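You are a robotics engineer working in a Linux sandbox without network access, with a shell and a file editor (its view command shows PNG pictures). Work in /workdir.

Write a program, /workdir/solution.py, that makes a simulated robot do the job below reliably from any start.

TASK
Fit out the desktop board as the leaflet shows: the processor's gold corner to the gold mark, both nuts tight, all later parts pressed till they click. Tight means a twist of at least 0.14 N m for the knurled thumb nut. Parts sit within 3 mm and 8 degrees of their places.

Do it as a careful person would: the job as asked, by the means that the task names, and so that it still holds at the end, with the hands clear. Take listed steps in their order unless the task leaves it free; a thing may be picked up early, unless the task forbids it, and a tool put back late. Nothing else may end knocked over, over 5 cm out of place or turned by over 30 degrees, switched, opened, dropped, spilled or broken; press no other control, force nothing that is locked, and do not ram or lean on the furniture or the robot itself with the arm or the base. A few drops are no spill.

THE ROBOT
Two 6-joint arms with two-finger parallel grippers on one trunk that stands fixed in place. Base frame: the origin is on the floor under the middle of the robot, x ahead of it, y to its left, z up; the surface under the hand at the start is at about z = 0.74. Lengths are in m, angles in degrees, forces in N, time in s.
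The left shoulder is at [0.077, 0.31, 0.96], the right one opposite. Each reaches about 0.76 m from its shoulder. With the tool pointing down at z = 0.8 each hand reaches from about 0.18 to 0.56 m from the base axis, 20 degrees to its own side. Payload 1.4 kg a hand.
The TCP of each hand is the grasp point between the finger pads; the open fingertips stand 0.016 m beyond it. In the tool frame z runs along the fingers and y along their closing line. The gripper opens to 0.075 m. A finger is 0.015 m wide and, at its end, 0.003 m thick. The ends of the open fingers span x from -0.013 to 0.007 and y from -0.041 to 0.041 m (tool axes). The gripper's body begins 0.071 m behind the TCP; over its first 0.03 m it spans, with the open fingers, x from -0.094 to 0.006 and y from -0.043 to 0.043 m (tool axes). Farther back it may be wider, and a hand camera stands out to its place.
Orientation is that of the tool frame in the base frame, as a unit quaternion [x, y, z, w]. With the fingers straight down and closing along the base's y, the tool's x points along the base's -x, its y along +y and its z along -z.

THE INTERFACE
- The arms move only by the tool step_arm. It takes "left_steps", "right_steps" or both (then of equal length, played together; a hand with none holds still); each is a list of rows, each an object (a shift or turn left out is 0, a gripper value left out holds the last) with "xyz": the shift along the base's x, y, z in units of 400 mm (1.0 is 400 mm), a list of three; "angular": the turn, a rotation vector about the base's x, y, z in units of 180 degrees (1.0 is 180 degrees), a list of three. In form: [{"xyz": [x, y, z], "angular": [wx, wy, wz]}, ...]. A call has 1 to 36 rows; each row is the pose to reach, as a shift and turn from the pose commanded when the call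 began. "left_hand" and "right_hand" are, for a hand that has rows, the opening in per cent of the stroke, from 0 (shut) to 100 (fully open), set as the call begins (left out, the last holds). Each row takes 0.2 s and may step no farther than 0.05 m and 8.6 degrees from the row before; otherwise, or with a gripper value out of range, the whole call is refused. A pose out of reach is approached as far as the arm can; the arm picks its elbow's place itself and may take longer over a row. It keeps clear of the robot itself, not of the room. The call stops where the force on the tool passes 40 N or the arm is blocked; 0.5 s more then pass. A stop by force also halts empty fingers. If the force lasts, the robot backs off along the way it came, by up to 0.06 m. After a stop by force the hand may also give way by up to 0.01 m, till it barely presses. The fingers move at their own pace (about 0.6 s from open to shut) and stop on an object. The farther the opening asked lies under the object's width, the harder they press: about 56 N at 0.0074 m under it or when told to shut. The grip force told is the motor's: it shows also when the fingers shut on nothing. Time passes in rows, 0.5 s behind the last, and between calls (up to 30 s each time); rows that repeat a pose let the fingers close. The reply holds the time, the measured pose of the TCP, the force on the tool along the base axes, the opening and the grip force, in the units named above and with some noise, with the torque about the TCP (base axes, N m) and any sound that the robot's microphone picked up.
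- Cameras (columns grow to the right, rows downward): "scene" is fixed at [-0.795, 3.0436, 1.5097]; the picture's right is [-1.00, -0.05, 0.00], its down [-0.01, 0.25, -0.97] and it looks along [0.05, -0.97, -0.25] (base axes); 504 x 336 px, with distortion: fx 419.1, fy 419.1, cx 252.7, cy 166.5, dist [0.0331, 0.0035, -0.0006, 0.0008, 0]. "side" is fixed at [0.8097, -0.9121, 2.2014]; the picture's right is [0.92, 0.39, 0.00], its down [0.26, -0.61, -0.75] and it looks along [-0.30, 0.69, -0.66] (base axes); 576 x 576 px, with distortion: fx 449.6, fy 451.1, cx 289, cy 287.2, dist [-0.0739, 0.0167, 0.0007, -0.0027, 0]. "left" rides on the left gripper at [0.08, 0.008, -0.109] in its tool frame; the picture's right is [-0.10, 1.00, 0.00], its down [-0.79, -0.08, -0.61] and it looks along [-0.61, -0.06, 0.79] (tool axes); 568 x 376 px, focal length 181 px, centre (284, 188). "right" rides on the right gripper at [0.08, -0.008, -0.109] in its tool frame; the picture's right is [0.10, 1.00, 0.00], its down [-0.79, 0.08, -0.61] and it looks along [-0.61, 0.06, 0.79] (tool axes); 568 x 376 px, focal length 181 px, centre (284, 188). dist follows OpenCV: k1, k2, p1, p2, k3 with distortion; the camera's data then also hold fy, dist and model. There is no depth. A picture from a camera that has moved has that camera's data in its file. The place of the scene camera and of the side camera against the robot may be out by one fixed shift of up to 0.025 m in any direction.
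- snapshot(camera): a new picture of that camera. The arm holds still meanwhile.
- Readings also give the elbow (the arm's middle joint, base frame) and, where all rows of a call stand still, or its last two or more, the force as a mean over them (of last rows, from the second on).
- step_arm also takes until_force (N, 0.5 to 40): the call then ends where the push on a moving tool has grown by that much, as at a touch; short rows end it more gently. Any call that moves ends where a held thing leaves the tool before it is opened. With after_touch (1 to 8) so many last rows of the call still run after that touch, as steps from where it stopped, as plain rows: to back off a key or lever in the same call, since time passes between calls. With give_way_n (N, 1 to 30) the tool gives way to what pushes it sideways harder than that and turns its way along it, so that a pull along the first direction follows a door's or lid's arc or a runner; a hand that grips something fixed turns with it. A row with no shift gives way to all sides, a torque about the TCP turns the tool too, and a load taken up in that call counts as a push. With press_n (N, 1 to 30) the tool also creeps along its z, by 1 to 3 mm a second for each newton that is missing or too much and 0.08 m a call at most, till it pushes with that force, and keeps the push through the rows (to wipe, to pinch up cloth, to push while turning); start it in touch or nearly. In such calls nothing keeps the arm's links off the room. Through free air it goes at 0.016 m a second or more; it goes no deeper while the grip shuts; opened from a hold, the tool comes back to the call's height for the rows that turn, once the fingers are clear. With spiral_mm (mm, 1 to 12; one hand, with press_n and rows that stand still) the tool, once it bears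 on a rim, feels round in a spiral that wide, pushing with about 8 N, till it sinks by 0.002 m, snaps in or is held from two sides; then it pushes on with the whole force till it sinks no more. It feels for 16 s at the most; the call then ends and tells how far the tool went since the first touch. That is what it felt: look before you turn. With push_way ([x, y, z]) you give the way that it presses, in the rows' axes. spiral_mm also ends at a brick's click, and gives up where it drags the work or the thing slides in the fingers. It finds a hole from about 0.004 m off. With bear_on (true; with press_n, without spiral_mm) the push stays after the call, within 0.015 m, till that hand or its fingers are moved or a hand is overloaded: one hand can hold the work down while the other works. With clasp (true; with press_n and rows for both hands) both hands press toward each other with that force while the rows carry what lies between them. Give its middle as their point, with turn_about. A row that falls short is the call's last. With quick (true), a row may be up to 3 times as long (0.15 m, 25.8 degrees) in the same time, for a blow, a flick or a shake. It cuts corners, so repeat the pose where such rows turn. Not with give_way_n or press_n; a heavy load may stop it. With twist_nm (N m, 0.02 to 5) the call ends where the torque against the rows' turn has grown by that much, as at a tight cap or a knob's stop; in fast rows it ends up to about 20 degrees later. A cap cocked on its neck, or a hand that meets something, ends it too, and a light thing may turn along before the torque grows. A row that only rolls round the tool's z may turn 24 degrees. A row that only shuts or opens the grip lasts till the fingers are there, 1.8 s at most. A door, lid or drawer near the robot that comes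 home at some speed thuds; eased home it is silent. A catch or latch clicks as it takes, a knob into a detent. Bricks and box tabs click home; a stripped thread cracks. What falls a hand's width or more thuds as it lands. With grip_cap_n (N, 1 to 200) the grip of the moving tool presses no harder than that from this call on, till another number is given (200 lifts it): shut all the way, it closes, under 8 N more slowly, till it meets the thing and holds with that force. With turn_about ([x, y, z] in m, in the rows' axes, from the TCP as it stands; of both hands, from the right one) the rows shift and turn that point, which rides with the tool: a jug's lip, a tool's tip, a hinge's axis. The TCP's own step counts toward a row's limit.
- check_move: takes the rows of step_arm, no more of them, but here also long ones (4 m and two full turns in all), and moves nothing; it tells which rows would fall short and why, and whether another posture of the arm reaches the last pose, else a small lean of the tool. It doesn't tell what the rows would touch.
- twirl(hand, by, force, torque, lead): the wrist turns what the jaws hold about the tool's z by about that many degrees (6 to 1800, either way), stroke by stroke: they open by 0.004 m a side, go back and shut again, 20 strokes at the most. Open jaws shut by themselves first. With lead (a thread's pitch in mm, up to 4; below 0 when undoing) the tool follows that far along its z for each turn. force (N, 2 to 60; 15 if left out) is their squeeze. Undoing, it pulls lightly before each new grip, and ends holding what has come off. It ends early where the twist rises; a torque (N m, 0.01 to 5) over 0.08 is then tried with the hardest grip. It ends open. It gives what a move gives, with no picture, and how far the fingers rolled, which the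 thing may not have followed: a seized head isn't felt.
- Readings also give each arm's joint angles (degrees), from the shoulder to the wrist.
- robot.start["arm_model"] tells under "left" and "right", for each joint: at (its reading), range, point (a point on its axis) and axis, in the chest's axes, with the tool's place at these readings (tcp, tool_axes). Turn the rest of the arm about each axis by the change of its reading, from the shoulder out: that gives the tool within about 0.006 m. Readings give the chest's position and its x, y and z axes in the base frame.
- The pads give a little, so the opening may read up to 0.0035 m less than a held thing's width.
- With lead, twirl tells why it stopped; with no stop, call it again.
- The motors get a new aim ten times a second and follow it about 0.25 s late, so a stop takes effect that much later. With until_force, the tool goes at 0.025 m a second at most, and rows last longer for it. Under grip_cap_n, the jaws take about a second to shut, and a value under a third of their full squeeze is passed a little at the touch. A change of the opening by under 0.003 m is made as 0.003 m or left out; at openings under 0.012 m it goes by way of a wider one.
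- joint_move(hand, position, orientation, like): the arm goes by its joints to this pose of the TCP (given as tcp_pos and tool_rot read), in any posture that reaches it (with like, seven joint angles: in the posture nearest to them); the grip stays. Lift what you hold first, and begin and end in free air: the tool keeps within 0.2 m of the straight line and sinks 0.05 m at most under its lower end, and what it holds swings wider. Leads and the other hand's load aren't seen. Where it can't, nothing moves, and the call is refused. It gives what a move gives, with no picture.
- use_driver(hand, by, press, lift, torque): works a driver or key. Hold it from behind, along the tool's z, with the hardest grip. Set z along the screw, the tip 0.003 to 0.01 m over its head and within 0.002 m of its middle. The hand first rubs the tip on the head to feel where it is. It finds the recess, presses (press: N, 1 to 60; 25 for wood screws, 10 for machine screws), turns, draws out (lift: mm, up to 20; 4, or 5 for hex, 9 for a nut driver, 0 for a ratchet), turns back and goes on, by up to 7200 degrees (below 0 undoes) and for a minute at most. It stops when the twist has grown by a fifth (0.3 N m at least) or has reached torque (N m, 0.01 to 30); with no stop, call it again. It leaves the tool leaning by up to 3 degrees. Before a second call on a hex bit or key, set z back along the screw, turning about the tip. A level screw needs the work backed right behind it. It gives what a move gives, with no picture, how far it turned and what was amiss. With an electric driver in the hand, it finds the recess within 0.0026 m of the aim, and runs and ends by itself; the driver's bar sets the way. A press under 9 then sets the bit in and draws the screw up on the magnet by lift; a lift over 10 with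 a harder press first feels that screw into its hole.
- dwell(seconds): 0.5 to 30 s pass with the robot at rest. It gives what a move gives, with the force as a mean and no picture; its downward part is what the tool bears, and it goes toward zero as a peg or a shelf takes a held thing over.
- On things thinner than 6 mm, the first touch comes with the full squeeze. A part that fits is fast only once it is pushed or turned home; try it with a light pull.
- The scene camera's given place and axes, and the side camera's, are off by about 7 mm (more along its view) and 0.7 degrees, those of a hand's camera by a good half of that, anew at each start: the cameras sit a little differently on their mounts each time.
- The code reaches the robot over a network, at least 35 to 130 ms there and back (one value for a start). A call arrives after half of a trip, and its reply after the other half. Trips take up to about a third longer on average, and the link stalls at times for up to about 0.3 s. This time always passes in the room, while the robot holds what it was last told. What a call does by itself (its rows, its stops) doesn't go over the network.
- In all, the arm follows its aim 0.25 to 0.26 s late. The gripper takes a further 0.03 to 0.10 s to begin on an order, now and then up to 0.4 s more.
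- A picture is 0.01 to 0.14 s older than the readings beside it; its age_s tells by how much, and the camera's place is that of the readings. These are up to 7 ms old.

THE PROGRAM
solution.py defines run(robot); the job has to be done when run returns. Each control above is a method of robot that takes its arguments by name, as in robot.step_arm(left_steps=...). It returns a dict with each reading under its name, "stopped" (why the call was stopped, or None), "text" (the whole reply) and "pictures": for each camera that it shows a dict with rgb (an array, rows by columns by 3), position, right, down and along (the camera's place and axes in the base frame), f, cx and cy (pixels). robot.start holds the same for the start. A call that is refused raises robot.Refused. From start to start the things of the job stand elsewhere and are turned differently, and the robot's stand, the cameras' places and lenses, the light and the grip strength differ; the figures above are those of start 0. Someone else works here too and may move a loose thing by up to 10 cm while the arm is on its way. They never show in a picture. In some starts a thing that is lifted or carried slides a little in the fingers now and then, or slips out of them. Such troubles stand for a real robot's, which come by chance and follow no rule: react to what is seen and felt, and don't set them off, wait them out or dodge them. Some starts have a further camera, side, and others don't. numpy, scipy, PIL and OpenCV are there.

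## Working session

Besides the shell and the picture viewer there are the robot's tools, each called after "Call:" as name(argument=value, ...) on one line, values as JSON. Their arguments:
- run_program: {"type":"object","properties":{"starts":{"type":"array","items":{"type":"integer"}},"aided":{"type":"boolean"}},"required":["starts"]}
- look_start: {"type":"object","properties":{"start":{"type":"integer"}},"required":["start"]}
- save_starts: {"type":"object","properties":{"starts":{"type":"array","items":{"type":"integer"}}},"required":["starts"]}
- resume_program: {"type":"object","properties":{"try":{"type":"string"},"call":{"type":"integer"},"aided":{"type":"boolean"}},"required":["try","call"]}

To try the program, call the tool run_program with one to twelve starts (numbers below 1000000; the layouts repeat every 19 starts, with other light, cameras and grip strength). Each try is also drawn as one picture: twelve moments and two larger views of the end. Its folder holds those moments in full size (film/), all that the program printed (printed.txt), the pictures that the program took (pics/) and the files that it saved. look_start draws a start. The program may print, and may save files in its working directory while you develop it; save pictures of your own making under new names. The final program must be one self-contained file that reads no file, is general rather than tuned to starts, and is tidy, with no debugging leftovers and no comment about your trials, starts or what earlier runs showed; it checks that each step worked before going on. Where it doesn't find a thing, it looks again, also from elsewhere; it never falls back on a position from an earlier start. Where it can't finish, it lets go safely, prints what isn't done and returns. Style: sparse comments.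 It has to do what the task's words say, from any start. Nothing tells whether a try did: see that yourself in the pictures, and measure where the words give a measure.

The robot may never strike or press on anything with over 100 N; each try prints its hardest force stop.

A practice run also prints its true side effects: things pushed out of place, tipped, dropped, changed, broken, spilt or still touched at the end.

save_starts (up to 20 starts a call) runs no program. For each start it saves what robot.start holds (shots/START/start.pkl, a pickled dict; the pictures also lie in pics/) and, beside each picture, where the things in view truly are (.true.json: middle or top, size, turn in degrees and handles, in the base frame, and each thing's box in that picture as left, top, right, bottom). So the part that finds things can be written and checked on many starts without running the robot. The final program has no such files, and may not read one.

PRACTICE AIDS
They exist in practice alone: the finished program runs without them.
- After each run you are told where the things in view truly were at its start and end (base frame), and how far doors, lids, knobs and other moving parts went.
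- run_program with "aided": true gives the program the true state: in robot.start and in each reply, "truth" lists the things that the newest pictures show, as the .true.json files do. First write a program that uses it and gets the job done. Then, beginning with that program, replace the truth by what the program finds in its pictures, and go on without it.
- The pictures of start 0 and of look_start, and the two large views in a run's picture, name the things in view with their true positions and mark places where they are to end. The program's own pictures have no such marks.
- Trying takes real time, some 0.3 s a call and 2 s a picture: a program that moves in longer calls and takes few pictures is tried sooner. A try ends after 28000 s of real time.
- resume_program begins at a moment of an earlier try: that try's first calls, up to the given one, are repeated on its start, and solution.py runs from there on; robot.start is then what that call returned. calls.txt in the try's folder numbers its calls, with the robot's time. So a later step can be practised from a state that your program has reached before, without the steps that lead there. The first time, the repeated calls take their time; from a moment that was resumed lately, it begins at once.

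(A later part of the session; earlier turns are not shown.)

```bash
cd /workdir; cat src/i_kinds.py src/j_scene.py
```

```text
# ---------------------------------------------------------------- the leaflet

RESTS = {'up': np.eye(3), 'front': ry(-np.pi / 2), 'back': ry(np.pi / 2), 'left': rx(-np.pi / 2), 'right': rx(np.pi / 2),
         'down': rx(np.pi)}


HOMES = {'memory stick': (0, (-75.5, 33.8, 6), (-75.5, 80.3, 6)), 'video card': (0, (144.5, -6.5, 6)), 'clock cell': (0, (76, -79, 5)),
         'processor': (1, (-36, 67, 13)), 'socket frame': (1, (-29, -60, 13)), 'stick drive': (1, (43, 51.5, 13)),
         'drive heat sink': (1, (47, -59, 13))}


DIAGONALS = [(1, 2, angle) for angle in (-35, -25, 25, 35)]
LEANS, JUST_INSIDE = (-26, -18, -10, 0, 10, 18, 26), 0.0034


class Kind:
    """A kind of part. turns: how often it fits in a full turn. entry: its height over the seat at the first touch.

    Its rests are named after the side that lies below, the usual ones before the bar. body: its shape for grasps.
    skews: slanted grasps that hold it. plain: its look without fine ribs. tab: which of its solids can be pinched alone.
    leans: the angles at which it may be let go just inside its seat, for a press to bring it home.
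    nest: what it stands in at first, which helps to make it out. A broad part lies flat in its seat."""

    def __init__(self, name, solids, seats, turns, entry, rests, body=None, skews=(), plain=None, tab=None, leans=(), nest=None):
        self.name, self.model, self.turns, self.entry = name, Model(solids), turns, entry * MM
        self.seats = [pose(p=np.array(seat) * MM) for seat in seats]
        self.skin, self.radius = Skin(self.model), norm(self.model.high - self.model.middle)
        self.rests = {name: RESTS[name] for name in rests.replace('|', '').split()}
        self.clicks = name not in ('processor', 'socket frame', 'cooler', 'thumb nut')
        self.stop = 0.005 if name == 'thumb nut' else 0
        self.broad = np.ptp(self.model.corners[self.model.corners[:, 2] < self.model.low[2] + MM], axis=0)[:2].min() > 0.0138
        self.at_home = Kind(name, solids + [nest], seats, turns, entry, rests) if nest else self
        self.usual = rests.split('|')[0].split()
        self.body, self.skews = body or [solid for solid in solids if solid.hard], skews
        self.plain, self.tab = Model(plain) if plain else self.model, tab and solids[tab]
        self.twins = pose(rz(np.arange(turns or 24) * 2 * np.pi / (turns or 24)))
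        tipped = [pose(ry(a), (-0.0017 * np.sin(a), 0, self.model.high[0] * abs(np.sin(a)) + self.entry - JUST_INSIDE)) @ self.twins
                  for a in np.radians(leans)]
        self.seatings = np.vstack([self.twins] + tipped)
        self.hull = np.vstack([solid.corners for solid in self.body] + [self.skin.points[::4]])

    def apart(self, A, B):
        """The distance and the angle between two poses, as far as they can be told apart."""
        turned = A[:3, :3].T @ B[:3, :3]
        cosine = (np.einsum('nij,ij->n', self.twins[:, :3, :3], turned).max() - 1) / 2 if self.turns else turned[2, 2]
        return norm(apply(A, self.model.middle) - apply(B, self.model.middle)), np.arccos(np.clip(cosine, -1, 1))

    def lying(self, rest, yaw, at):
        """Poses on a rest, with the part's middle over the given points and its lowest corner on their level."""
        R = RESTS[rest]
        drop = ((self.model.corners - self.model.middle) @ R[2]).min()
        R = rz(yaw) @ R
        return pose(R, at - drop * Z - R @ self.model.middle)


def leaflet():
    return [
        [Kind('processor', processor(), [(*SOCKET, 3)], 1, 2.7, 'up |', [box(40, 40, (0, 7), SILVER)])],
        [Kind('socket frame', socket_frame(), [(*SOCKET, 0)], 2, 5.7, 'up |', [box(74, 58, (0, 8), RED)])],
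        [Kind('cooler', cooler(), [(*SOCKET, 10)], 2, 17.5, 'up | front')],
        [Kind('thumb nut', nut(), [(*at, 17) for at in STUDS], 0, 14.5, 'up | front down')],
        [Kind('fan', fan(), [(*SOCKET, 40)], 4, 3.5, 'up | down')],
        [Kind('square heat sink', square_sink(), [(62, 38, 1.5)], 4, 2.5, 'up | front down', [box(36, 36, (0, 15), GOLD)]),
         Kind('long heat sink', long_sink(), [(-109, 18, 1), (-109, -48, 1)], 2, 2.5, 'front | up down', [box(14, 56, (0, 24), GREY)],
              plain=long_sink_outline())],
        [Kind('clock cell', cell(), [(18, 50, 1)], 2, 7.5, 'up | front', nest=box(12, 24, (0, 6), PINK)),
         Kind('stick drive', drive(), [(14, -20, 2)], 1, 7, 'up |', leans=LEANS)],
        [Kind('drive heat sink', drive_sink(), [(14, -20, 5.5)], 2, 3.5, 'up | front', leans=LEANS)],
        [Kind('memory stick', memory(), [(-42, 86, 1.5), (-42, 106, 1.5)], 1, 4.5, 'up | left right')],
        [Kind('security module', security(), [(104, 66, 1.2)], 2, 5, 'front | up left down', None, DIAGONALS),
         Kind('buzzer', buzzer(), [(104, 102, 1)], 0, 3.3, 'front | up down'),
         Kind('start button', start_button(), [(62, 98, 1.2)], 2, 5, 'front | up left down', None, DIAGONALS),
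         Kind('wireless module', wireless(), [(58, -14, 1.2)], 2, 5, 'front | up left', None, DIAGONALS)],
        [Kind('network card', network_card(), [(54, -70, 1.2)], 1, 5, 'front | back up', tab=3)],
        [Kind('video card', video_card(), [(108, -50, 1.2)], 1, 5, 'up | front back', tab=2)]]


class Part:
    """One part: its pose, if known. Its state is home, loose, held, astray on the board, or seated."""

    def __init__(self, kind, number):
        self.kind, self.model, homes = kind, kind.model, HOMES.get(kind.name)
        self.home, self.state = homes and (homes[0], homes[1 + number]), 'home' if homes else 'loose'
        self.T, self.last, self.trust, self.fast = None, None, 0, False
        self.seat, self.turns, self.decoys = kind.seats[number], 0, []

    def lose(self, place):
        self.T, self.last, self.state, self.trust = None, place, 'loose', 0

    @property
    def sight(self):
        return self.kind.at_home if self.state == 'home' else self.kind

    @property
    def middle(self):
        return apply(self.T, self.model.middle)


# ---------------------------------------------------------------- what lies where

class Scene:
    def __init__(self, board, kinds, views):
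        self.board, self.views = board, list(views)
        self.parts = [Part(kind, k) for kind in kinds for k in range(len(kind.seats))]
        self.yaws = np.arctan2(board[1, 0], board[0, 0]) + np.arange(-16, 16.1, 1) * DEG
        self.pads, self.walls = [], []
        self.find_ground()

    def things(self, but=()):
        return [(p.model, p.T) for p in self.parts if p.T is not None and p.state != 'held' and p not in but]

    def around(self, but=()):
        return [(BOARD, self.board)] + self.pads + self.things(but)

    def terrain(self, but=()):
        return Terrain(self.around(but) + self.walls)

    def loose(self, but):
        """The room beside the parts that a touch would shift or topple."""
        return Terrain(self.things([p for p in self.parts if p is but or p.state == 'seated']), 0)

    def covered(self, view):
        return view.blocked | outline_mask(view.camera, bodies_of([(BOARD, self.board)] + view.hand + self.walls), 1)

    def backdrop(self, view):
        """The pixels that show the hand, the board or what is beyond the table."""
        if view.backdrop is None:
            sight = rays(view.camera, np.stack(np.indices((HEIGHT, WIDTH), np.float32)[::-1], -1))
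            ground = view.camera[:3, 3] + sight * ((TABLE_Z - view.camera[2, 3]) / np.minimum(sight[..., 2:], -1e-6))
            ground = (ground - self.board[:3, 3]) @ self.board[:3, :2]
            within = lambda low, high: ((ground > low) & (ground < high)).all(-1)
            pads = outline_mask(view.camera, bodies_of(self.pads))
            rim = np.ones((5, 5))
            zones = (within(self.mat[0] - 0.008, self.mat[1] + 0.008) & (cv2.erode(pads, rim) == 0), cv2.dilate(pads, rim) > 0,
                     ~within(self.mat[0] + 0.008, self.mat[1] - 0.008) & (cv2.erode(pads, rim) == 0))
            view.strange = strangeness(view, zones)
            view.backdrop = self.covered(view) | ~within(*self.table)
        return view.backdrop

    def hider(self, but=()):
        bodies, masks = bodies_of(self.things(but)), {}

        def hidden(view):
            if view not in masks:
                masks[view] = self.backdrop(view) | outline_mask(view.camera, bodies, 1)
            return masks[view]
        return hidden

    def grounds(self, views):
        """A chart of some views, with how much the mat, a pad and the bare table show at each place of it."""
        chart = Chart(views, TABLE_Z + 0.003, self.covered)
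        seen = [tones(v.crop((0, 0, WIDTH, HEIGHT))) for v in views]
        mat, pink = [chart.blend([np.float32(likeness(s, colour * 0.9, 0.35, 0.2) > -4) for s in seen]) for colour in GROUNDS[:2]]
        return chart, mat, pink, [np.clip((-s[..., 2] - 0.135) / 0.06, -1, 1) for s in seen]

    def find_pad(self, k, views, grounds):
        """Finds the rack on the left or the pad on the right, and with it the parts that come on it."""
        (chart, mat, pink, wood), model = grounds, (RACK, PAD)[k]
        local = (chart.points - self.board[:3, 3]) @ self.board[:3, :2]
        inside = ((local > self.mat[0] - 0.012) & (local < self.mat[1] + 0.012)).all(-1) & ((local[..., 1] < 0) == k)
        votes = np.where(inside, pink, 0) - mat - np.maximum(chart.blend(wood), 0)
        guesses = [best_place(chart, votes, self.yaws, [(*np.c_[model.low, model.high][:2], 1)])] + [T for _, T in self.pads[k:k + 1]]
        covariance = spread(np.array([4, 4, 0.5]), np.array([0.05, 0.05, 1.5]))
        clear = clearest(views, guesses[-1][:3, 3], 0.1, self.covered, 3)
        T = max((Fit(model, T, covariance, clear, lambda v: v.hand, (2, 1, 1)) for T in guesses), key=lambda f: f.share * f.count).T
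        self.pads[k:k + 1] = [(model, T)]
        self.floor = Terrain([(BOARD, self.board)] + self.pads)
        for part in self.parts:
            if part.state == 'home' and part.home[0] == k:
                part.T = T @ pose(p=np.array(part.home[1]) * MM)

    def find_ground(self):
        """Finds the mat, the two pads on it and the leaflet behind."""
        chart, mat, _, wood = grounds = self.grounds(self.views)
        local = (chart.points - self.board[:3, 3]) @ self.board[:3, :2]
        on_mat = morph(mat > 0.6, cv2.MORPH_OPEN, 0.008) & (abs(local) < (0.3, 0.5)).all(-1)
        low, high = self.mat = np.percentile(local[on_mat], (0.3, 99.7), axis=0)
        for k in (0, 1):
            self.find_pad(k, self.views, grounds)
        bodies = bodies_of(self.things())
        votes = np.maximum(chart.blend(wood, [outline_mask(v.camera, bodies, 3) for v in self.views]), 2 * mat - 1)
        votes *= (local[..., 0] > 0.125) & (abs(local[..., 1]) < 0.36)
        edge = [((-0.012, 0.05), (-0.235, 0.235), 1), ((0, 0.05), (-0.21, 0.21), -1)]
        self.walls.append((LEAFLET, best_place(chart, votes, self.yaws, edge)))
        self.table = low - (0.03, 0.03), high + (0.16, 0.012)
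        self.on_table = ((local > self.table[0]) & (local < self.table[1])).all(-1)

    def level(self, places):
        return self.floor.height(places)

    def settle(self, kind, T):
        """Lets a part sink and tip till it rests on what lies under it."""
        for _ in range(2):
            points, middle = apply(T, kind.hull), apply(T, kind.model.middle)
            slopes = np.c_[np.ones(len(points)), (points - middle)[:, 1::-1] * (1, -1)]
            step = linprog((1, 0, 0), -slopes, points[:, 2] - self.level(points), bounds=[(None, None)] + [(-0.2, 0.2)] * 2).x
            T = pose(rotmat([*step[1:], 0]), middle + step[0] * Z) @ shifted(T, -middle)
        return T

    def search(self, kind, views, place, reach, hidden, most=1):
        """The likeliest poses of a part within reach of a place, each with its score and the share of it that agrees."""
        views = clearest(views, place, kind.radius, hidden, 3)
        match = Match(kind.skin, views, place, 1.5 * kind.radius + reach, hidden)
        step = max(0.004, kind.radius / 5)
        offsets = np.arange(-int(reach / step), int(reach / step) + 1) * step
        at = place + np.array(list(itertools.product(offsets, offsets, [0])))
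        at[:, 2] = np.minimum(self.level(at), TABLE_Z + 0.005)
        starts, odds, found = [], [], []
        for rest in kind.rests:
            turns = kind.turns if rest in ('up', 'down') else 1
            yaws = np.arange(0, 2 * np.pi / turns - 0.01, np.pi / 8) if turns else np.zeros(1)
            poses = kind.lying(rest, yaws[:, None], at)
            score = match.rate(poses.reshape(-1, 4, 4))[0].reshape(len(yaws), -1)
            best = np.argsort(-score.max(1))[:4 + 2 * most]
            starts.append(poses[best, score.argmax(1)[best]])
            odds += [1 if rest in kind.usual else 0.8] * len(best)
        poses, scores = match.climb(np.vstack(starts), step / 2, np.pi / 16)
        for k in np.argsort(-scores * odds):
            if len(found) < most and all(kind.apart(poses[k], f[0])[1] > 25 * DEG for f in found):
                (score,), (area,) = match.rate(poses[[k]])
                (wider,), (wide_area,) = match.rate(poses[[k]], 1.35)
                score = (score - max(0, wider - score + 0.2 * (wide_area - area))) * odds[k]
                found.append((poses[k], score, score / (area + 0.05 * kind.radius ** 2)))
        return found

    def blobs(self, views, hidden):
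        """The places on the table that show something unknown, each with its size, and how well each place is seen."""
        chart = Chart(views, TABLE_Z + 0.01, hidden)
        strange = chart.blend([v.strange for v in views]) * self.on_table
        return peaks(blur(strange, 1) > 0.45, chart, 0.0022, 0.009), chart

    def unexplained(self, views):
        """The places on the mat that show something unknown, or that no view shows well."""
        found, chart = self.blobs(views, self.hider())
        local = (chart.points - self.board[:3, 3]) @ self.board[:3, :2]
        free = self.terrain().height(chart.points) < TABLE_Z + 0.012
        unseen = (chart.seen < 0.08) & free & ((local > self.mat[0]) & (local < self.mat[1])).all(-1) & (abs(local) > 0.13).any(-1)
        gaps = peaks(unseen, chart, 0.007, 0.06)
        return [place for place, size in found if size > 0.004][:5] + [place for place, _ in gaps][:4]

    def review(self, views, but):
        """Checks the loose parts that these views show well, and looks for those that have been moved."""
        moved_parts = []
        for part in self.parts:
            if views and part is not but and part.state == 'loose' and part.T is not None:
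                hidden, view = self.hider([part]), views[0]
                if sharpness(view, part.middle) > 0.4 and in_sight(view, apply(part.T, part.kind.hull), hidden(view)).all():
                    if self.search(part.kind, views, part.middle, 0.006, hidden)[0][2] < 0.1:
                        moved_parts.append(part)
        for part in moved_parts:
            note('gone', part.kind.name, part.middle)
            part.lose(part.middle)
        if views and any(part.T is None for part in self.parts):
            self.find([part for part in self.parts if part.T is None], views, 0.3)

    def find(self, parts, views, least=0.15):
        """Looks for parts all over the table. What explains the most is taken first."""
        for part in parts:
            part.T, part.trust = None, 0
        hidden, found = self.hider(), []
        for place, size in self.blobs(views, hidden)[0]:
            for kind in {p.kind: 0 for p in parts}:
                sizes = np.sort(kind.model.high - kind.model.low)
                if size > 0.12 * sizes[1]:
                    found.append((kind, *self.search(kind, views, place, 0.005 + 0.25 * kind.radius, hidden)[0], None))
        while found:
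            best = max(found, key=lambda f: f[2] * max(f[3], 0))
            found = [f for f in found if f is not best]
            kind, T, score, share, judged = best
            place = apply(T, kind.model.middle)
            waiting = [p for p in parts if p.kind is kind and p.T is None and all(norm(place - d) > 0.012 for d in p.decoys)]
            if share < least or not waiting:
                continue
            if judged is hidden:
                waiting[0].T, waiting[0].trust = T, share
                hidden = self.hider()
            elif all(norm(place - p.middle) > 0.4 * (kind.radius + p.kind.radius) or p.state == 'held'
                     for p in self.parts if p.T is not None):
                found.append((kind, *self.search(kind, views, place, 0.004, hidden)[0], hidden))
```

```bash
cd /workdir; cat src/k_grasp.py src/l_plan.py
```

```text
# ---------------------------------------------------------------- ways to hold a part

ANCHOR = np.array([-1, 0, 12]) * MM
WIDEST = 0.0695


def lack(value, enough):
    return np.maximum(1 - value / enough, 0) ** 2


def finger_face():
    """Points of a finger's inner face as x, setback and z. The pad's come first, then a guard around it."""
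    pad = [(x, 0, z) for z in np.arange(13.6, -9, -2) for x in np.arange(4.5, -8, -2.4)]
    guard = [(x, 1.3, z) for z in np.arange(17, -13, -5) for x in (8, 0.88 * z - 23)] + [(x, 1.3, 17) for x in (-4, 0, 4)]
    guard += [(x, 1.3 - 0.05 * (z + 12), z) for z in np.arange(-12, -60, -9) for x in np.linspace(7, 0.88 * z - 22, 5)]
    return np.array(pad + guard) * MM, len(pad)


def anchors(low, high, narrow):
    """Places for the fingertip on a face: along its middle lines, at its corners and along its long edges."""
    insets = np.array([-1, 1.5, 4, 7, 12]) * MM
    middle, half = (low + high) / 2, (high - low) / 2
    steps = [[s * (h - inset) for inset in insets if inset < h - MM for s in (1, -1)] * (not thin)
             for h, thin in zip(half, narrow)]
    places = [(0, 0)] + [(u, 0) for u in steps[0]] + [(0, v) for v in steps[1]]
    places += [(u, v) for u in steps[0][2:8] for v in steps[1][2:8] if abs(half[0] - abs(u) - half[1] + abs(v)) < MM]
    for k in (0, 1):
        if half[k] > 0.025:
            places += [(along, across)[::1 - 2 * k] for along in half[k] * np.array([-0.6, 0.6]) for across in steps[1 - k][2::]]
    return middle + np.array(places)


class Grasps:
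    """Poses of a part in the tool frame, each with the fingers' distance, a cost, and how much farther they may open."""

    def __init__(self, G, width, cost, play):
        self.G, self.width, self.cost, self.play = G, width, cost, play

    def __getitem__(self, index):
        return Grasps(self.G[index], self.width[index], self.cost[index], self.play[index])

    def __len__(self):
        return len(self.cost)

    def shun(self, G):
        """Makes the grasps dear that are like one that failed."""
        alike = (self.G[:, :3, :3] * G[:3, :3]).sum((1, 2)) > 1 + 2 * np.cos(22 * DEG)
        self.cost = self.cost + 4 * alike * (norm(apply(self.G @ inv(G), ANCHOR) - ANCHOR) < 0.012)

    def leaning(self, angle):
        """Deep grasps on a standing card's top edge, come at aslant. The card swings square as the fingers shut."""
        at = apply(inv(self.G), ANCHOR - 0.005 * Z)
        fits = (abs(self.G[:, 1, 0]) > 0.99) & (self.G[:, 2, 2] < -0.85) & (abs(at[:, 2] - 0.057) < 0.004)
        swing = pose(ry(angle), at - at @ ry(angle).T)
        return Grasps(self.G @ swing, self.width + 0.03 * abs(angle), np.where(fits, self.cost + 1 + abs(angle), np.inf), self.play)


def tools_on(solid, axis, skews=()):
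    """Sets of the tool's poses with the fingers on both sides of a solid, each with its extra cost."""
    low, high, across = solid.corners.min(0), solid.corners.max(0), [(axis + 1) % 3, (axis + 2) % 3]
    round_about = np.argmax(abs(solid.normals[-1])) if len(solid.corners) > 16 else None
    spots = anchors(low[across], high[across], [round_about not in (None, axis, k) for k in across])
    places = np.tile((low + high) / 2, (len(spots), 1))
    places[:, across] = spots
    square = np.roll(np.eye(3), axis - 1, 0) @ ry(np.arange(0, 360, 5) * DEG)
    square = np.vstack([square, square @ rz(np.pi)])
    for about, skew in [(0, 0)] + [s[1:] for s in skews if s[0] == axis]:
        R = turn(about, skew * DEG) @ (square[square[:, 2, 2] < -0.2] if skew else square)
        yield pose(R[:, None], places - (R @ ANCHOR)[:, None]).reshape(-1, 4, 4), 1.2 * bool(skew)


def grasps_of(kind):
    found = [close_on(kind, kind.body, batch, extra) for axis in np.flatnonzero(np.ptp(kind.body[0].corners, axis=0) < WIDEST)
             for tools, extra in tools_on(kind.body[0], axis, kind.skews) for batch in np.array_split(tools, 1 + len(tools) // 2000)]
    if kind.tab:
        G, width, cost, _ = close_on(kind, [kind.tab], *next(tools_on(kind.tab, 1)))
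        guarded = np.vstack([FINGER_BALLS + shift for shift in MM * np.array([(2, 0, 1.5, 0), (-2, 0, 1.5, 0)])])
        play, free = np.zeros(len(G)), np.arange(len(G))
        for slack in np.arange(0.004, 0.0161, 0.001):
            points = np.float32(apply(inv(G[free]), opened(guarded, width.min() + slack)[:, :3]))
            for solid in kind.body:
                if solid is not kind.tab:
                    beside = (points @ np.float32(solid.normals.T) > np.float32(solid.offsets + 0.0003)).any(-1).all(-1)
                    points, free = points[beside], free[beside]
            play[free] = slack
        found.append([a[play > 0.0045] for a in (G, width, cost + 0.5 + 2 * lack(play, 0.012), play)])
    return Grasps(*[np.concatenate(a) for a in zip(*found)])


def close_on(kind, solids, tools, extra):
    """Shuts the fingers from poses in the part's frame, and keeps the grasps that hold."""
    face, pads = finger_face()
    origins, way = np.float32(apply(tools, face * (1, 0, 1))), np.float32(tools[:, :3, 1])
    sides = np.full((2,) + origins.shape[:2], -1, np.float32)
    for solid in solids:
        slope = (way @ np.float32(solid.normals.T) + np.float32(1e-7)).T[..., None]
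        crossings = np.moveaxis(np.float32(solid.offsets) - origins @ np.float32(solid.normals.T), -1, 0) / slope
        ends = np.where(slope > 0, crossings, 1).min(0), np.where(slope < 0, -crossings, 1).min(0)
        np.maximum(sides, np.array(ends) - np.float32(face[:, 1]), out=sides, where=ends[0] + ends[1] > 0)
    stops = sides.max(2)
    touch = (sides[..., :pads] > stops[..., None] - 0.001) & (stops[..., None] > -1)
    count, width = touch.sum(2), stops.sum(0)
    spots = touch @ face[:pads] / np.maximum(count, 1)[..., None]
    slant = (norm(spots[0] - spots[1]) - 0.002) / np.maximum(width, MM)
    G = inv(shifted(tools, way * (stops[0] - stops[1])[:, None] / 2))
    depth = np.minimum(0.0146 - face[:pads, 2], np.minimum(0.009 - face[:pads, 0], face[:pads, 0] + 0.012))
    hold = np.minimum((touch * depth).max(2).min(0), 0.007)
    keep = (count.min(0) >= 4) & (hold > 0.0025) & (slant < 0.5) & (width < WIDEST)
    G, width, spots = G[keep], width[keep], spots.mean(0)[keep]
    lever = norm((apply(G, kind.model.middle) - spots) * (1, 0, 1))
    cost = extra + 10 / count.min(0)[keep] + ((0.007 - hold[keep]) / 0.003) ** 2 + lever / 0.04 + 2 * np.maximum(slant[keep], 0)
    outline = np.vstack([kind.model.corners[::1 + len(kind.model.corners) // 60], kind.skin.points[::12]])
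    keep = hand_distance(apply(G, outline), width[:, None])[1].min(1) > 0.004
    return G[keep], width[keep], cost[keep], np.minimum(0.075 - width[keep], 0.016)


# ---------------------------------------------------------------- planning

PICKING, HANDING, LETTING_GO = 0.008, 0.012, 0.005
STAND_OFF, HAND_OVER = 0.05, 2.5


def meeting_poses(side):
    """Poses of the giving hand in the air between the two arms."""
    draw = np.random.default_rng(0).uniform
    q = draw((-58, 0, -45, -70, -70, -110), (-20, 60, 50, 75, 70, 110), (120000, 6)) * DEG * (SIDE[side], 1, 1, 1, 1, 1)
    T = fk(side, q)
    return T[(abs(T[:, :3, 3] - (0.39, 0, 0.93)) < (0.08, 0.1, 0.08)).all(1) & (T[:, 2, 2] < 0.35)][:5000]


MEETINGS = {side: meeting_poses(side) for side in SIDE}


def in_view(kind, load, eyes, hands, terrain=None):
    """For each camera's place, the share of a part that it sees past some hands, given as pose and opening."""
    marks, normals = apply(load, kind.skin.points[::7]), kind.skin.normals[::7] @ load[:3, :3].T
    back = eyes[:, None] - marks
    ray = marks[:, None] + back[:, :, None] * np.geomspace(0.02, 0.8, 14)[:, None]
    free = np.all([np.minimum(*hand_distance(apply(inv(tool), ray), opening)).min(2) > 0 for tool, opening in hands], 0)
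    if terrain is not None:
        free &= (ray[..., 2] > terrain.height(ray)).all(2)
    facing = np.maximum((back * normals).sum(2) / norm(back) / norm(normals), 0)
    return (facing * free).mean(1) / np.maximum(facing.mean(1), np.sqrt(0.25 * facing.mean(1)))


def rate_stations(cal, side, grasps, poses, terrain, slack, loose=None, slant=0.55, extra=0):
    """For each grasp the cost of holding the part at the best of some poses, and which pose that is.

    In a seat the fingertips need room both ways: opened, and squeezed into the part's outline."""
    cost = np.full((len(poses), len(grasps)), np.inf, np.float32)
    upward = np.float32(poses[:, 2, :3]) @ np.float32(grasps.G[:, 1:3, :3]).transpose(1, 2, 0)
    pairs = np.argwhere((upward[1] < 0.05) & (abs(upward[0]) < slant))
    for at, held in [batch.T for batch in np.array_split(pairs, 1 + len(pairs) // 6000)]:
        tools, width = poses[at] @ inv(grasps.G[held]), grasps.width[held]
        room = cal.reach(side, tools)[1]
        ok = np.flatnonzero(room > 0.5 * DEG)
        gaps = [width[ok] + slack] + [np.maximum(width[ok] - 0.003, 0)] * (slack == LETTING_GO)
        tips = np.min([terrain.clearance(shifted(tools[ok], 0.0012 * Z), opened(FINGER_BALLS[:40], gap)) for gap in gaps], 0)
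        ok, tips = ok[tips >= 0], tips[tips >= 0]
        fingers = opened(FINGER_BALLS, width[ok] + slack)
        near = terrain.clearance(shifted(tools[ok], 0.003 * Z), fingers)
        far = np.minimum(terrain.clearance(tools[ok], BODY_BALLS), terrain.clearance(tools[ok], opened(SLIDER_BALLS, width[ok] + slack)))
        total = 2 * lack(room[ok], 9 * DEG) + 2 * lack(near, 0.006) + 2 * lack(far, 0.016) + 0.6 * (1 + tools[ok, 2, 2])
        total += (3 * lack(tips, 0.0038) + 3 * lack(near, 0.004)) * (slack == LETTING_GO)
        if loose is not None:
            total += 8 * lack(np.minimum(loose.clearance(tools[ok], fingers), loose.clearance(tools[ok], BODY_BALLS) - 0.006), 0.013)
        cost[at[ok], held[ok]] = np.where((near > -0.0007) & (far > 0.003), total, np.inf)
    cost += np.reshape(extra, (-1, 1))
    return cost.min(0), cost.argmin(0)


def rate_seats(cal, side, grasps, seats, terrain):
    lean, short = norm(seats[:, 2, :2] - seats[0, 2, :2]), norm(seats[:, :3, 3] - seats[0, :3, 3]) > 0
    return rate_stations(cal, side, grasps, seats, terrain, LETTING_GO, extra=1.5 * short + 10 * lean)


def hands_apart(first, second):
    """The least distance between two hands that hold one part, with a discount on that of their bodies."""
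    gaps = []
    for one, other in ((first, second), (second, first)):
        M = np.float32(one.G @ inv(other.G))
        balls = [opened(FINGER_BALLS[:12], other.width), opened(FINGER_BALLS[::3], other.width + HANDING),
                 opened(FINGER_BALLS[1::3], other.width + HANDING), opened(SLIDER_BALLS[::3], other.width + HANDING)]
        width = np.float32(one.width)[:, None]
        fingers, body = hand_distance(apply(M, np.float32(np.concatenate(balls, 1)[..., :3])), width, HANDING)
        bodies = np.minimum(*hand_distance(apply(M, np.float32(BODY_BALLS[::2, :3])), width, HANDING)) - BODY_BALLS[::2, 3]
        gaps += [fingers.min(1), body.min(1) / 2.5, bodies.min(1) / 2.5]
    return np.min(gaps, 0)


def rate_pairs(first, second):
    facing = (first.G[:, 2, :3] * second.G[:, 2, :3]).sum(1)
    cost, ok = np.full(len(facing), np.inf), np.flatnonzero(facing < 0.55)
    if len(ok):
        gap = hands_apart(first[ok], second[ok])
        cost[ok] = np.where(gap > 0.0022, HAND_OVER + 6 * lack(gap, 0.007) + 2 * np.maximum(facing[ok], 0), np.inf)
    return cost


def varied(cost, most):
    """Some of the cheaper choices, not all alike."""
    noisy = cost - 0.7 * np.random.default_rng(0).gumbel(size=len(cost))
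    chosen = np.union1d(np.argsort(noisy)[:most], np.argsort(cost)[:most // 10])
    return chosen[np.isfinite(cost[chosen])]


class Step:
    """A grasp of one arm and what comes next: the seat, or the meeting at which the other arm takes over."""

    def __init__(self, side, grasp, cost, meeting=None, taker=None):
        self.side, self.grasp, self.cost, self.meeting, self.taker = side, grasp, cost, meeting, taker


class Planner:
    """Finds the grasps by which a part gets to its seat: one, or two or three with hand-overs in the air."""

    def __init__(self, cal, kind, grasps, seats, terrain):
        self.cal, self.kind, self.grasps, self.seats, self.terrain = cal, kind, grasps, seats, terrain
        self.ends = {side: rate_seats(cal, side, grasps, seats, terrain)[0] + grasps.cost for side in SIDE}
        self.relays = {}

    def takers(self, side, relayed):
        """Grasps with the cost of all that follows them: the seating, or else one more hand-over."""
        if not relayed:
            chosen = varied(self.ends[side], 250)
            return self.grasps[chosen], self.ends[side][chosen]
        if side not in self.relays:
            middle, last = varied(self.grasps.cost, 300), varied(self.ends[OTHER[side]], 70)
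            i, j = np.indices((len(middle), len(last))).reshape(2, -1)
            cost = rate_pairs(self.grasps[middle[i]], self.grasps[last[j]]) + self.ends[OTHER[side]][last[j]]
            cost = cost.reshape(len(middle), -1).min(1, initial=np.inf) + self.grasps.cost[middle] + 1
            self.relays[side] = self.grasps[middle], cost
        return self.relays[side]

    def meeting(self, side, given, taken):
        """The cost of the best pose in the air for a hand-over, and the giver's pose there."""
        givers, across = MEETINGS[side], given.G[0] @ inv(taken.G[0])
        ready = across @ pose(p=-STAND_OFF * Z)
        eye = (ready @ self.cal.mount(OTHER[side]))[None, :3, 3]
        seen = in_view(self.kind, given.G[0], eye, [(np.eye(4), given.width[0]), (ready, taken.width[0] + HANDING)])[0]
        if seen < 0.25:
            return np.inf, None
        takers = givers @ across
        qa, qb = self.cal.reach(side, givers), self.cal.reach(OTHER[side], takers)
        backed = self.cal.reach(OTHER[side], takers @ pose(p=-STAND_OFF * Z))[1]
        room = np.min([qa[1], qb[1], backed, 72 * DEG - abs(qb[0][:, 0])], 0)
        cost = 2 * lack(room, 35 * DEG) + 0.3 * (2 + givers[:, 2, 2] + takers[:, 2, 2]) + abs(givers[:, 2, 3] - 0.87) * 4
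        cost += 5 * lack(seen, 0.8) + 3 * lack(np.minimum(givers[:, 0, 3], takers[:, 0, 3]) - 0.28, 0.1)
        ok = np.argsort(np.where(room > 7 * DEG, cost, np.inf))[:min(120, (room > 7 * DEG).sum())]
        links = link_balls(side, qa[0][ok]), link_balls(OTHER[side], qb[0][ok])
        gaps = [norm(links[0][:, :, None] - links[1][:, None]).min((1, 2)) - 2 * LINK_RADIUS]
        for tools, balls in ((givers[ok], links[1]), (takers[ok], links[0])):
            gaps += [np.minimum(*hand_distance(apply(inv(tools), balls), 0.075)).min(1) - LINK_RADIUS,
                     self.terrain.clearance(shifted(tools, -0.01 * Z), hand_balls(0.075))]
        ok = ok[np.min(gaps, 0) > 0.02]
        return (cost[ok[0]], givers[ok[0]]) if len(ok) else (np.inf, None)

    def best(self, starts):
        """The best first step. starts: for each arm the grasps it can begin with, their costs, and those of seating."""
        best = Step(None, None, np.inf)
        for side, (grasps, cost, seating) in starts.items():
            k = np.argmin(cost + seating)
            if cost[k] + seating[k] < best.cost:
                best = Step(side, grasps[[k]], cost[k] + seating[k])
        for relayed in (False, True):
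            for side, (grasps, cost, _) in starts.items():
                if cost.min() + (HAND_OVER + 1.5) * (1 + relayed) < best.cost:
                    chosen = varied(cost, 250)
                    best = self.handing(side, grasps[chosen], cost[chosen], *self.takers(OTHER[side], relayed), best)
        return best

    def handing(self, side, givers, before, takers, after, best):
        total = (before[:, None] + after).ravel()
        order = np.argsort(total)[:np.isfinite(total).sum()]
        for first in range(0, len(order), 2500):
            batch = order[first:first + 2500]
            if total[batch[0]] + HAND_OVER + 1 > best.cost:
                break
            i, j = np.divmod(batch, len(after))
            cost = total[batch] + rate_pairs(givers[i], takers[j])
            for k in varied(cost, 10):
                if cost[k] + 0.6 < best.cost:
                    extra, meeting = self.meeting(side, givers[i[[k]]], takers[j[[k]]])
                    if cost[k] + extra < best.cost:
                        best = Step(side, givers[i[[k]]], cost[k] + extra, meeting, takers[j[[k]]])
        return best
```

```bash
cd /workdir; cat src/f_arm.py src/m_hand.py
```

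```text
# ---------------------------------------------------------------- driving the arms

FRICTION = DEG * np.array([[0.38, 0.485, 0.28, 0.75, 0.64, 0.66], [0, 0.091, 0.131, 0.29, 0, 0]])
SAG = -DEG * np.array([0, 0.016, 0.041, 0.15, 1, 0])
STIFFNESS = np.array([66, 66, 66, 30, 9, 9.])


def friction(side, q):
    """The middle and the half width of the band of aims that leave the joints at rest."""
    load = weight_torque(side, q)
    return SAG * load, FRICTION[0] + FRICTION[1] * abs(load)


def read_pose(reply, side):
    return pose(Rotation.from_quat(reply[side + '_tool_rot']).as_matrix(), reply[side + '_tcp_pos'])


def nominal_mount(side):
    s = SIDE[side]
    axes = [[-0.0976 * s, -0.78687, -0.60936], [0.99523, -0.0769 * s, -0.0601 * s], [0.00043 * s, -0.61231, 0.79062]]
    return pose(Rotation.from_matrix(axes).as_matrix(), (0.08, 0.008 * s, -0.109))


def read_angles(reply, side):
    """The joint readings, sharpened by the finer reading of the tool's position."""
    a, s = np.array(reply[side + '_joint angles']) * DEG, SIDE[side]
    q = np.array([-s * a[0], a[1], a[3] - np.pi / 2, a[4], s * (a[5] - np.pi / 2), -s * a[6]])
    J = jacobian(side, q)[:3]
    return q + J.T @ np.linalg.solve(J @ J.T + 0.01 * np.eye(3), reply[side + '_tcp_pos'] - told_pose(side, q)[:3, 3])


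class Arm:
    """One arm in the terms of its own readings: what it was told, and where it has got to."""

    BACKLASH = 0.15 * DEG

    def __init__(self, robot, side):
        self.robot, self.side = robot, side
        self.q = self.aim = read_angles(robot.start, side)
        self.lag, self.clicks, self.other, self.adrift = np.zeros(6), 0, None, False
        self.read(robot.start)

    def take(self, reply, path=()):
        """Takes a reply. A click counts one up, and a pop, with which a part comes out again, one down."""
        for sounds in re.findall('heard:(.*)', reply['text']):
            self.clicks += len(re.findall('click|snap', sounds)) - sounds.count('pop')
        self.read(reply, path)
        self.other.read(reply)

    def read(self, reply, path=()):
        """Takes the readings. Which way each gear last turned is reckoned from the aims on the way."""
        q, last = read_angles(reply, self.side), self.q
        sag, band = friction(self.side, q)
        for aim in list(path) + [None]:
            now = q if aim is None else np.clip(last, aim - sag - band, aim - sag + band)
            if aim is None and len(path):
                now = np.where(abs(now - last) < 0.7 * DEG, np.where((now - last) * self.lag < 0, last, now), now)
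            self.lag, last = np.clip(self.lag + (now - last) / self.BACKLASH, -1, 1), now
        self.q, self.reply = q, reply
        self.opening, self.force = reply[self.side + '_grip_width'], np.array(reply[self.side + '_ft_force'])

    def ramp(self, start, goal, pace=1.0):
        """Joint angles from start to goal in steps that one row allows."""
        ends = fk(self.side, np.linspace(start, goal, 9))
        length = norm(np.diff(ends[:, :3, 3], axis=0)).max() / 0.042
        angle = norm(rotvec(ends[1:, :3, :3] @ ends[:-1, :3, :3].transpose(0, 2, 1))).max() / (7.5 * DEG)
        rows = max(1, int(np.ceil(8 * max(length, angle, abs(goal - start).max() / (8 * 9 * DEG)) / pace)))
        return list(np.linspace(start, goal, rows + 1)[1:])

    def play(self, path, opening=None, rest=2, **options):
        """Follows aims, and rests at the last so that the slow wrist arrives."""
        path = list(path) + [path[-1]] * rest
        for first in range(0, len(path), 36):
            part = np.array(path[first:first + 36])
            base = told_pose(self.side, self.aim)
            steps = [difference(T, base) for T in told_pose(self.side, part)]
            call = {self.side + '_steps': [{'xyz': list(s[:3] / 0.4), 'angular': list(s[3:] / np.pi)} for s in steps]}
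            if opening is not None:
                call[self.side + '_hand'] = float(np.clip(opening / 0.075 * 100, 0, 100))
            reply = self.robot.step_arm(**call, **options)
            self.take(reply, part)
            self.aim, self.peak = part[-1], self.force
            if 'out of reach' in reply['text']:
                reply['stopped'] = reply['stopped'] or 'out of reach'
            if reply['stopped']:
                self.other.stay()
            if reply['stopped'] or 'press_n' in options:
                self.stay()
                break
        return reply

    def stay(self):
        """Makes the present pose the commanded one, which is unknown after a press or a stop of either arm."""
        position, orientation, like = [self.reply[self.side + key] for key in ('_tcp_pos', '_tool_rot', '_joint angles')]
        self.aim, self.adrift = self.q, False
        try:
            self.take(self.robot.joint_move(hand=self.side, position=position, orientation=orientation, like=like))
        except self.robot.Refused:
            note('REFUSED stay')
            self.adrift = True

    def picture(self):
        shot = self.robot.snapshot(camera=self.side)['pictures'][self.side]
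        return View(self.side, shot['rgb'], self.q, self.lag, self.opening)



# ---------------------------------------------------------------- moving a hand

SHUT = 0.00005


class Stuck(Exception):
    """A step can't be finished."""


class Slipped(Exception):
    """A part has left the fingers."""

    def __init__(self, hand):
        super().__init__()
        self.hand = hand


class Hand(Arm):
    """An arm with its gripper, camera and load, in true terms."""

    RUN = DEG * np.array([1.2, 2.5, 2.2, 2.2, 2, 2])
    SIGNS = np.array(list(itertools.product((1, -1), repeat=6)))
    ROOM = 0.018

    def __init__(self, robot, side, cal):
        super().__init__(robot, side)
        self.cal, self.part, self.grasp = cal, None, None
        self.droop, self.runs, self.cast = np.zeros(6), 0, np.ones(3)
        self.parking = ik(side, pose(pointing(35 * SIDE[side] * DEG), (0.27, 0.45 * SIDE[side], 0.98)))[0]

    @property
    def tool(self):
        return self.cal.tool(self.side, self.q, self.lag)

    def tools(self, path):
        """Roughly the tool's poses along a path of readings."""
        error = self.cal.error(self.side, path[len(path) // 2])
        return shifted(fk(self.side, path + error), self.cal.base(self.side))

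    @property
    def load(self):
        """The pose of the held part."""
        return self.tool @ self.grasp.G[0]

    def balls(self, opening=None):
        balls = hand_balls(self.opening if opening is None else opening)
        if self.part is None:
            return balls
        return np.vstack([balls, np.pad(apply(self.grasp.G[0], self.part.kind.hull), ((0, 0), (0, 1)))])

    def room(self, path, terrain, opening=None, berth=0.015):
        """The distance from things and, less a berth, from the other arm, along a path of readings."""
        if len(path) > 500:
            return np.concatenate([self.room(half, terrain, opening, berth) for half in np.array_split(path, 2)])
        tools, balls, other = self.tools(path), self.balls(opening), self.other
        links = np.pad(link_balls(self.side, path), ((0, 0), (0, 0), (0, 1)), constant_values=LINK_RADIUS)
        own = np.concatenate([np.dstack([apply(tools, balls[::3, :3]), np.tile(balls[::3, 3], (len(path), 1))]), links], 1)
        gaps = np.minimum(np.minimum(*hand_distance(apply(inv(other.tool), own[..., :3]), other.opening)),
                          norm(own[..., None, :3] - link_balls(other.side, other.q)).min(-1) - LINK_RADIUS)
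        if other.part is not None:
            gaps = np.minimum(gaps, norm(own[..., None, :3] - apply(other.tool, other.balls()[-60::3, :3])).min(-1))
        mast = norm(own[..., :2]) - own[..., 3] - 0.09
        return np.min([terrain.headroom(tools, balls), (gaps - own[..., 3]).min(1) - berth, mast.min(1)], 0)

    def play(self, path, opening=None, **options):
        reply = super().play(path, opening, **options)
        if self.part is not None and opening is None and (self.opening < SHUT or 'left the' in (reply['stopped'] or '')):
            raise Slipped(self)
        return reply

    def follow(self, aims, **options):
        path = [self.aim]
        for aim in np.clip(aims, LOW - 1.5 * DEG, HIGH + 1.5 * DEG):
            path += self.ramp(path[-1], aim)
        return self.play(path[1:], **options)

    def drive(self, aims, **options):
        """Goes through some aims. The other hand makes way if it is idle and the robot finds it too near."""
        reply, other = self.follow(aims, **options), self.other
        if 'other arm' in reply['text'] and self.part is not None and other.part is None:
            away = (shoulder(other.side) - other.tool[:3, 3]) * (1, 1, 0)
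            other.follow(other.ahead(other.line(other.tool, shifted(other.tool, 0.03 * away / norm(away) + 0.02 * Z), 0.012)))
            reply = self.follow(aims[-1:], **options)
        return reply

    def ahead(self, path):
        """The aims that lead the joints along a path against their friction."""
        sag, band = friction(self.side, path[0])
        pull, aims = np.clip((self.aim - self.q - self.droop - sag) / band, -1, 1), []
        for before, q in zip(path, path[1:]):
            pull = np.where(abs(q - before) < 0.02 * DEG, pull, np.sign(q - before))
            aims.append(self.aim_for(q, pull))
        return aims

    def aim_for(self, q, pull=0):
        sag, band = friction(self.side, q)
        return q + self.droop + sag + pull * band

    def line(self, start, end, step):
        """Readings along the straight way between two poses."""
        change = difference(end, start)
        shares = np.linspace(0, 1, 2 + int(max(norm(change[:3]) / step, norm(change[3:]) / (5 * DEG))))
        poses = np.array([moved(start, change * share) for share in shares])
        path = self.cal.reach(self.side, poses)[0]
        fixes = [self.cal.readings(self.side, poses[k]) - path[k] for k in (0, -1)]
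        return path + fixes[0] + np.outer(shares, fixes[1] - fixes[0])

    def glide(self, T, step=0.008, **options):
        path = self.line(self.tool, T, step)
        path[0] = self.q
        return self.drive(self.ahead(path), **options)

    def way_up(self, q, terrain, opening):
        """Readings from q upward to where the hand is well clear of everything."""
        start = self.tools(q[None])[0]
        for lean in (0, 0.5, 1.5):
            inward = (shoulder(self.side) - start[:3, 3]) * (1, 1, 0)
            path, reach = self.cal.reach(self.side, shifted(start, np.outer(np.arange(12) * 0.015, Z + lean * inward)))
            path += q - path[0]
            clear = terrain.headroom(self.tools(path), self.balls(opening)) > self.ROOM + 0.002
            if clear.any() and (reach[1:clear.argmax() + 1] > 0).all():
                return path[:clear.argmax() + 1]
        return path[:3]

    def route(self, start, goal, terrain, opening, detour):
        """Readings from start to goal that keep clear, by way of others if need be."""
        def free(a, b):
            path = np.linspace(a, b, 3 + int(abs(b - a) @ (0.55, 0.55, 0.4, 0.25, 0.25, 0.15) / 0.02))
            return self.room(path, terrain, opening).min() > needed

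        needed = min(self.ROOM, self.room(np.array([start, goal]), terrain, opening).min() - 0.002)
        if not detour and free(start, goal):
            return [start, goal]
        chance = np.random.default_rng(detour)
        rise = DEG * np.array([0, -22, 8, 0, 0, 0])
        for size in np.linspace(0.2, 3, 70):
            shake = chance.normal(size=(2, 6)) * DEG * (8, 5, 8, 10, 10, 15) * size
            ends = [start + (goal - start) * share for share in np.sort(chance.uniform(-0.1, 1.1, 2))]
            vias = np.clip(ends + rise * min(size, 1.3) + shake, np.maximum(LOW, -115 * DEG) + 8 * DEG, HIGH - 8 * DEG)
            if self.room(vias, terrain, opening).min() > needed and free(start, vias[0]) and free(vias[1], goal) and free(*vias):
                return [start, *vias, goal]
        raise Stuck('the %s arm finds no free way' % self.side)

    def travel(self, goal, terrain, opening=None):
        """Goes to a pose, or to joint readings, over everything on the way. Where the robot balks, it tries a detour."""
        goal = goal if goal.ndim == 1 else self.cal.readings(self.side, goal)
        for detour in range(3):
            widest, self.droop, self.runs = max(self.opening, opening or 0), np.zeros(6), 0
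            up, down = self.way_up(self.q, terrain, self.opening), self.way_up(goal, terrain, widest)[::-1]
            across = self.route(up[-1], down[0], terrain, widest, detour)
            aims = self.ahead([*up, *across[1:], *down[1:]])
            if opening is not None and len(up) > 1:
                self.drive(aims[:len(up) - 1], rest=0)
                aims = aims[len(up) - 1:]
            reply = self.drive(aims, opening=opening, rest=5)
            if self.adrift:
                self.stay()
            if not reply['stopped'] or 'out of reach' in reply['text'] and abs(self.q - goal).max() < 7 * DEG:
                return
            if 'out of reach' not in reply['text']:
                break
        raise Stuck('the %s arm met something on its way' % self.side)

    def park(self, terrain):
        if abs(self.q - self.parking).max() > 8 * DEG:
            self.travel(self.parking, terrain)

    def run_in(self, T, terrain, way=-Z, length=0.0):
        """Comes to a pose along a way. Each joint takes a run at it, since short moves stick."""
        if self.adrift:
            self.stay()
            self.droop, self.runs = np.zeros(6), 0
        path = self.line(shifted(T, -way * length), T, 0.004)
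        moving = abs(path[-1] - path[0]) > 1 * DEG
        path[:, ~moving] = path[-1, ~moving]
        trend = self.cal.readings(self.side, T) - self.cal.readings(self.side, shifted(T, -way * max(length, 0.01)))
        signs = self.SIGNS[((self.SIGNS * trend > 0) | ~(moving | (np.arange(6) == 1) & (way[2] < -0.9))).all(1)]
        runs = signs * np.maximum(self.RUN - abs(path[-1] - path[0]), 0.3 * self.RUN)
        tools = self.tools((path[0] - runs[:, None] * np.array([0.3, 0.6, 1])[:, None]).reshape(-1, 6))
        room = terrain.clearance(tools, self.balls()).reshape(len(runs), 3)
        back = tools[2::3, :3, 3] - T[:3, 3]
        cost = norm(np.cross(back, way)) + 0.5 * back @ way - 4 * np.minimum(room - (0.002, 0.004, 0.006), 0).sum(1)
        best = np.argmin(cost + (path[0, 2] - runs[:, 2] < LOW[2]))
        path += self.cal.readings(self.side, T, signs[best]) - path[-1]
        start = path[0] - runs[best]
        path = [*np.linspace(start, path[0], 5)[1:], *path[1:][:100 * bool(length)]]
        self.drive(self.ahead([self.q, start - runs[best] * 0.2]) * 2 + [self.aim_for(q, signs[best]) for q in path], rest=3)
        note('run', self.side, path[-1], self.q, signs[best], self.aim, self.part and self.part.kind.name)
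        self.runs, self.adrift = self.runs + 1, self.adrift or abs(self.droop).max() > 1.9 * DEG
        self.droop = np.clip(self.droop + np.clip(path[-1] - self.q, -1.5 * DEG, 1.5 * DEG) / min(self.runs + 1, 4), -2 * DEG, 2 * DEG)

    def bearing(self, force, point, q):
        """The aim with which the arm, at the readings q, bears on a point with a force."""
        return self.aim_for(q) + jacobian(self.side, q, point)[:3].T @ force / STIFFNESS

    def push(self, force, point, q):
        """Presses down. What goes beyond the joints' lawful lag is left to the robot's own pressing."""
        lag = abs(self.bearing(-Z, point, q) - self.aim_for(q)).max()
        own = min(force, 10 * DEG / lag)
        self.drive(np.linspace(self.aim, self.bearing(-own * Z, point, q), 4)[1:])
        if own < force:
            self.play([self.aim] * 6, press_n=min(force + 3, 30), push_way=[0, 0, -1])

    def press(self, point, q, clicks):
        """Presses harder and harder till there has been a click."""
        for force in (16, 22, 28):
            if self.clicks == clicks:
                self.push(force, point, q)
                note('push', force, self.peak, self.clicks - clicks)

    def shove(self, force, point, q):
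        """A short push, for a force that the joints aren't allowed to keep up."""
        self.push(20, point, q)
        self.drive([self.bearing(-force * Z, point, q)], rest=0)
        note('shove', force, self.peak)

    def relax(self, point):
        """Takes the force off but for a light touch."""
        self.drive(np.linspace(self.aim, self.bearing(-3 * Z, point, self.q), 4)[1:])

    def sink(self, height, point):
        """Lowers a point with the shoulder alone, which leaves the other joints as they are."""
        shoulder_only = np.eye(6)[1]
        goal = self.q - shoulder_only * height / jacobian(self.side, self.q, point)[2, 1]
        self.drive([self.aim_for(q, shoulder_only) for q in np.linspace(self.q, goal, 4)[1:]])
        return goal

    def grip(self, opening, **options):
        self.play([self.aim], opening=opening, **options)

    def shut(self):
        """Closes the fingers. Tells whether they press on something."""
        for _ in range(3):
            self.grip(0)
            if self.reply[self.side + '_finger_force'] > 15:
                return self.opening > SHUT
        return False

    def look(self):
        view, other = self.picture(), self.other
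        view.other = other.tool, other.opening, link_balls(other.side, other.q)
        self.frame(view)
        return view

    def frame(self, view):
        """Places a picture's camera by the present calibration, and masks what it shows of the arms."""
        view.doubt = self.cal.predict(view)
        if view.board is not None:
            view.camera = self.cal.board @ inv(view.board)
            view.tool = view.camera @ inv(self.cal.mount(self.side))
        tool, opening, links = view.other
        view.hand = [(fingers(view.opening), view.tool), (fingers(opening), tool)]
        corners = 0.04 * np.array(list(itertools.product((-1, 1), repeat=3)))
        bodies = bodies_of([(palm(opening), tool), (CAMERA_CASE, tool)]) + [centre + corners for centre in links]
        bodies = [body for body in bodies if apply(inv(view.camera), body)[:, 2].min() > 0]
        view.blocked = outline_mask(view.camera, bodies + bodies_of([(palm(view.opening), view.tool)]), 3)
        balance(view, self.cast, self.cal.board)
        self.cast = view.gain
```

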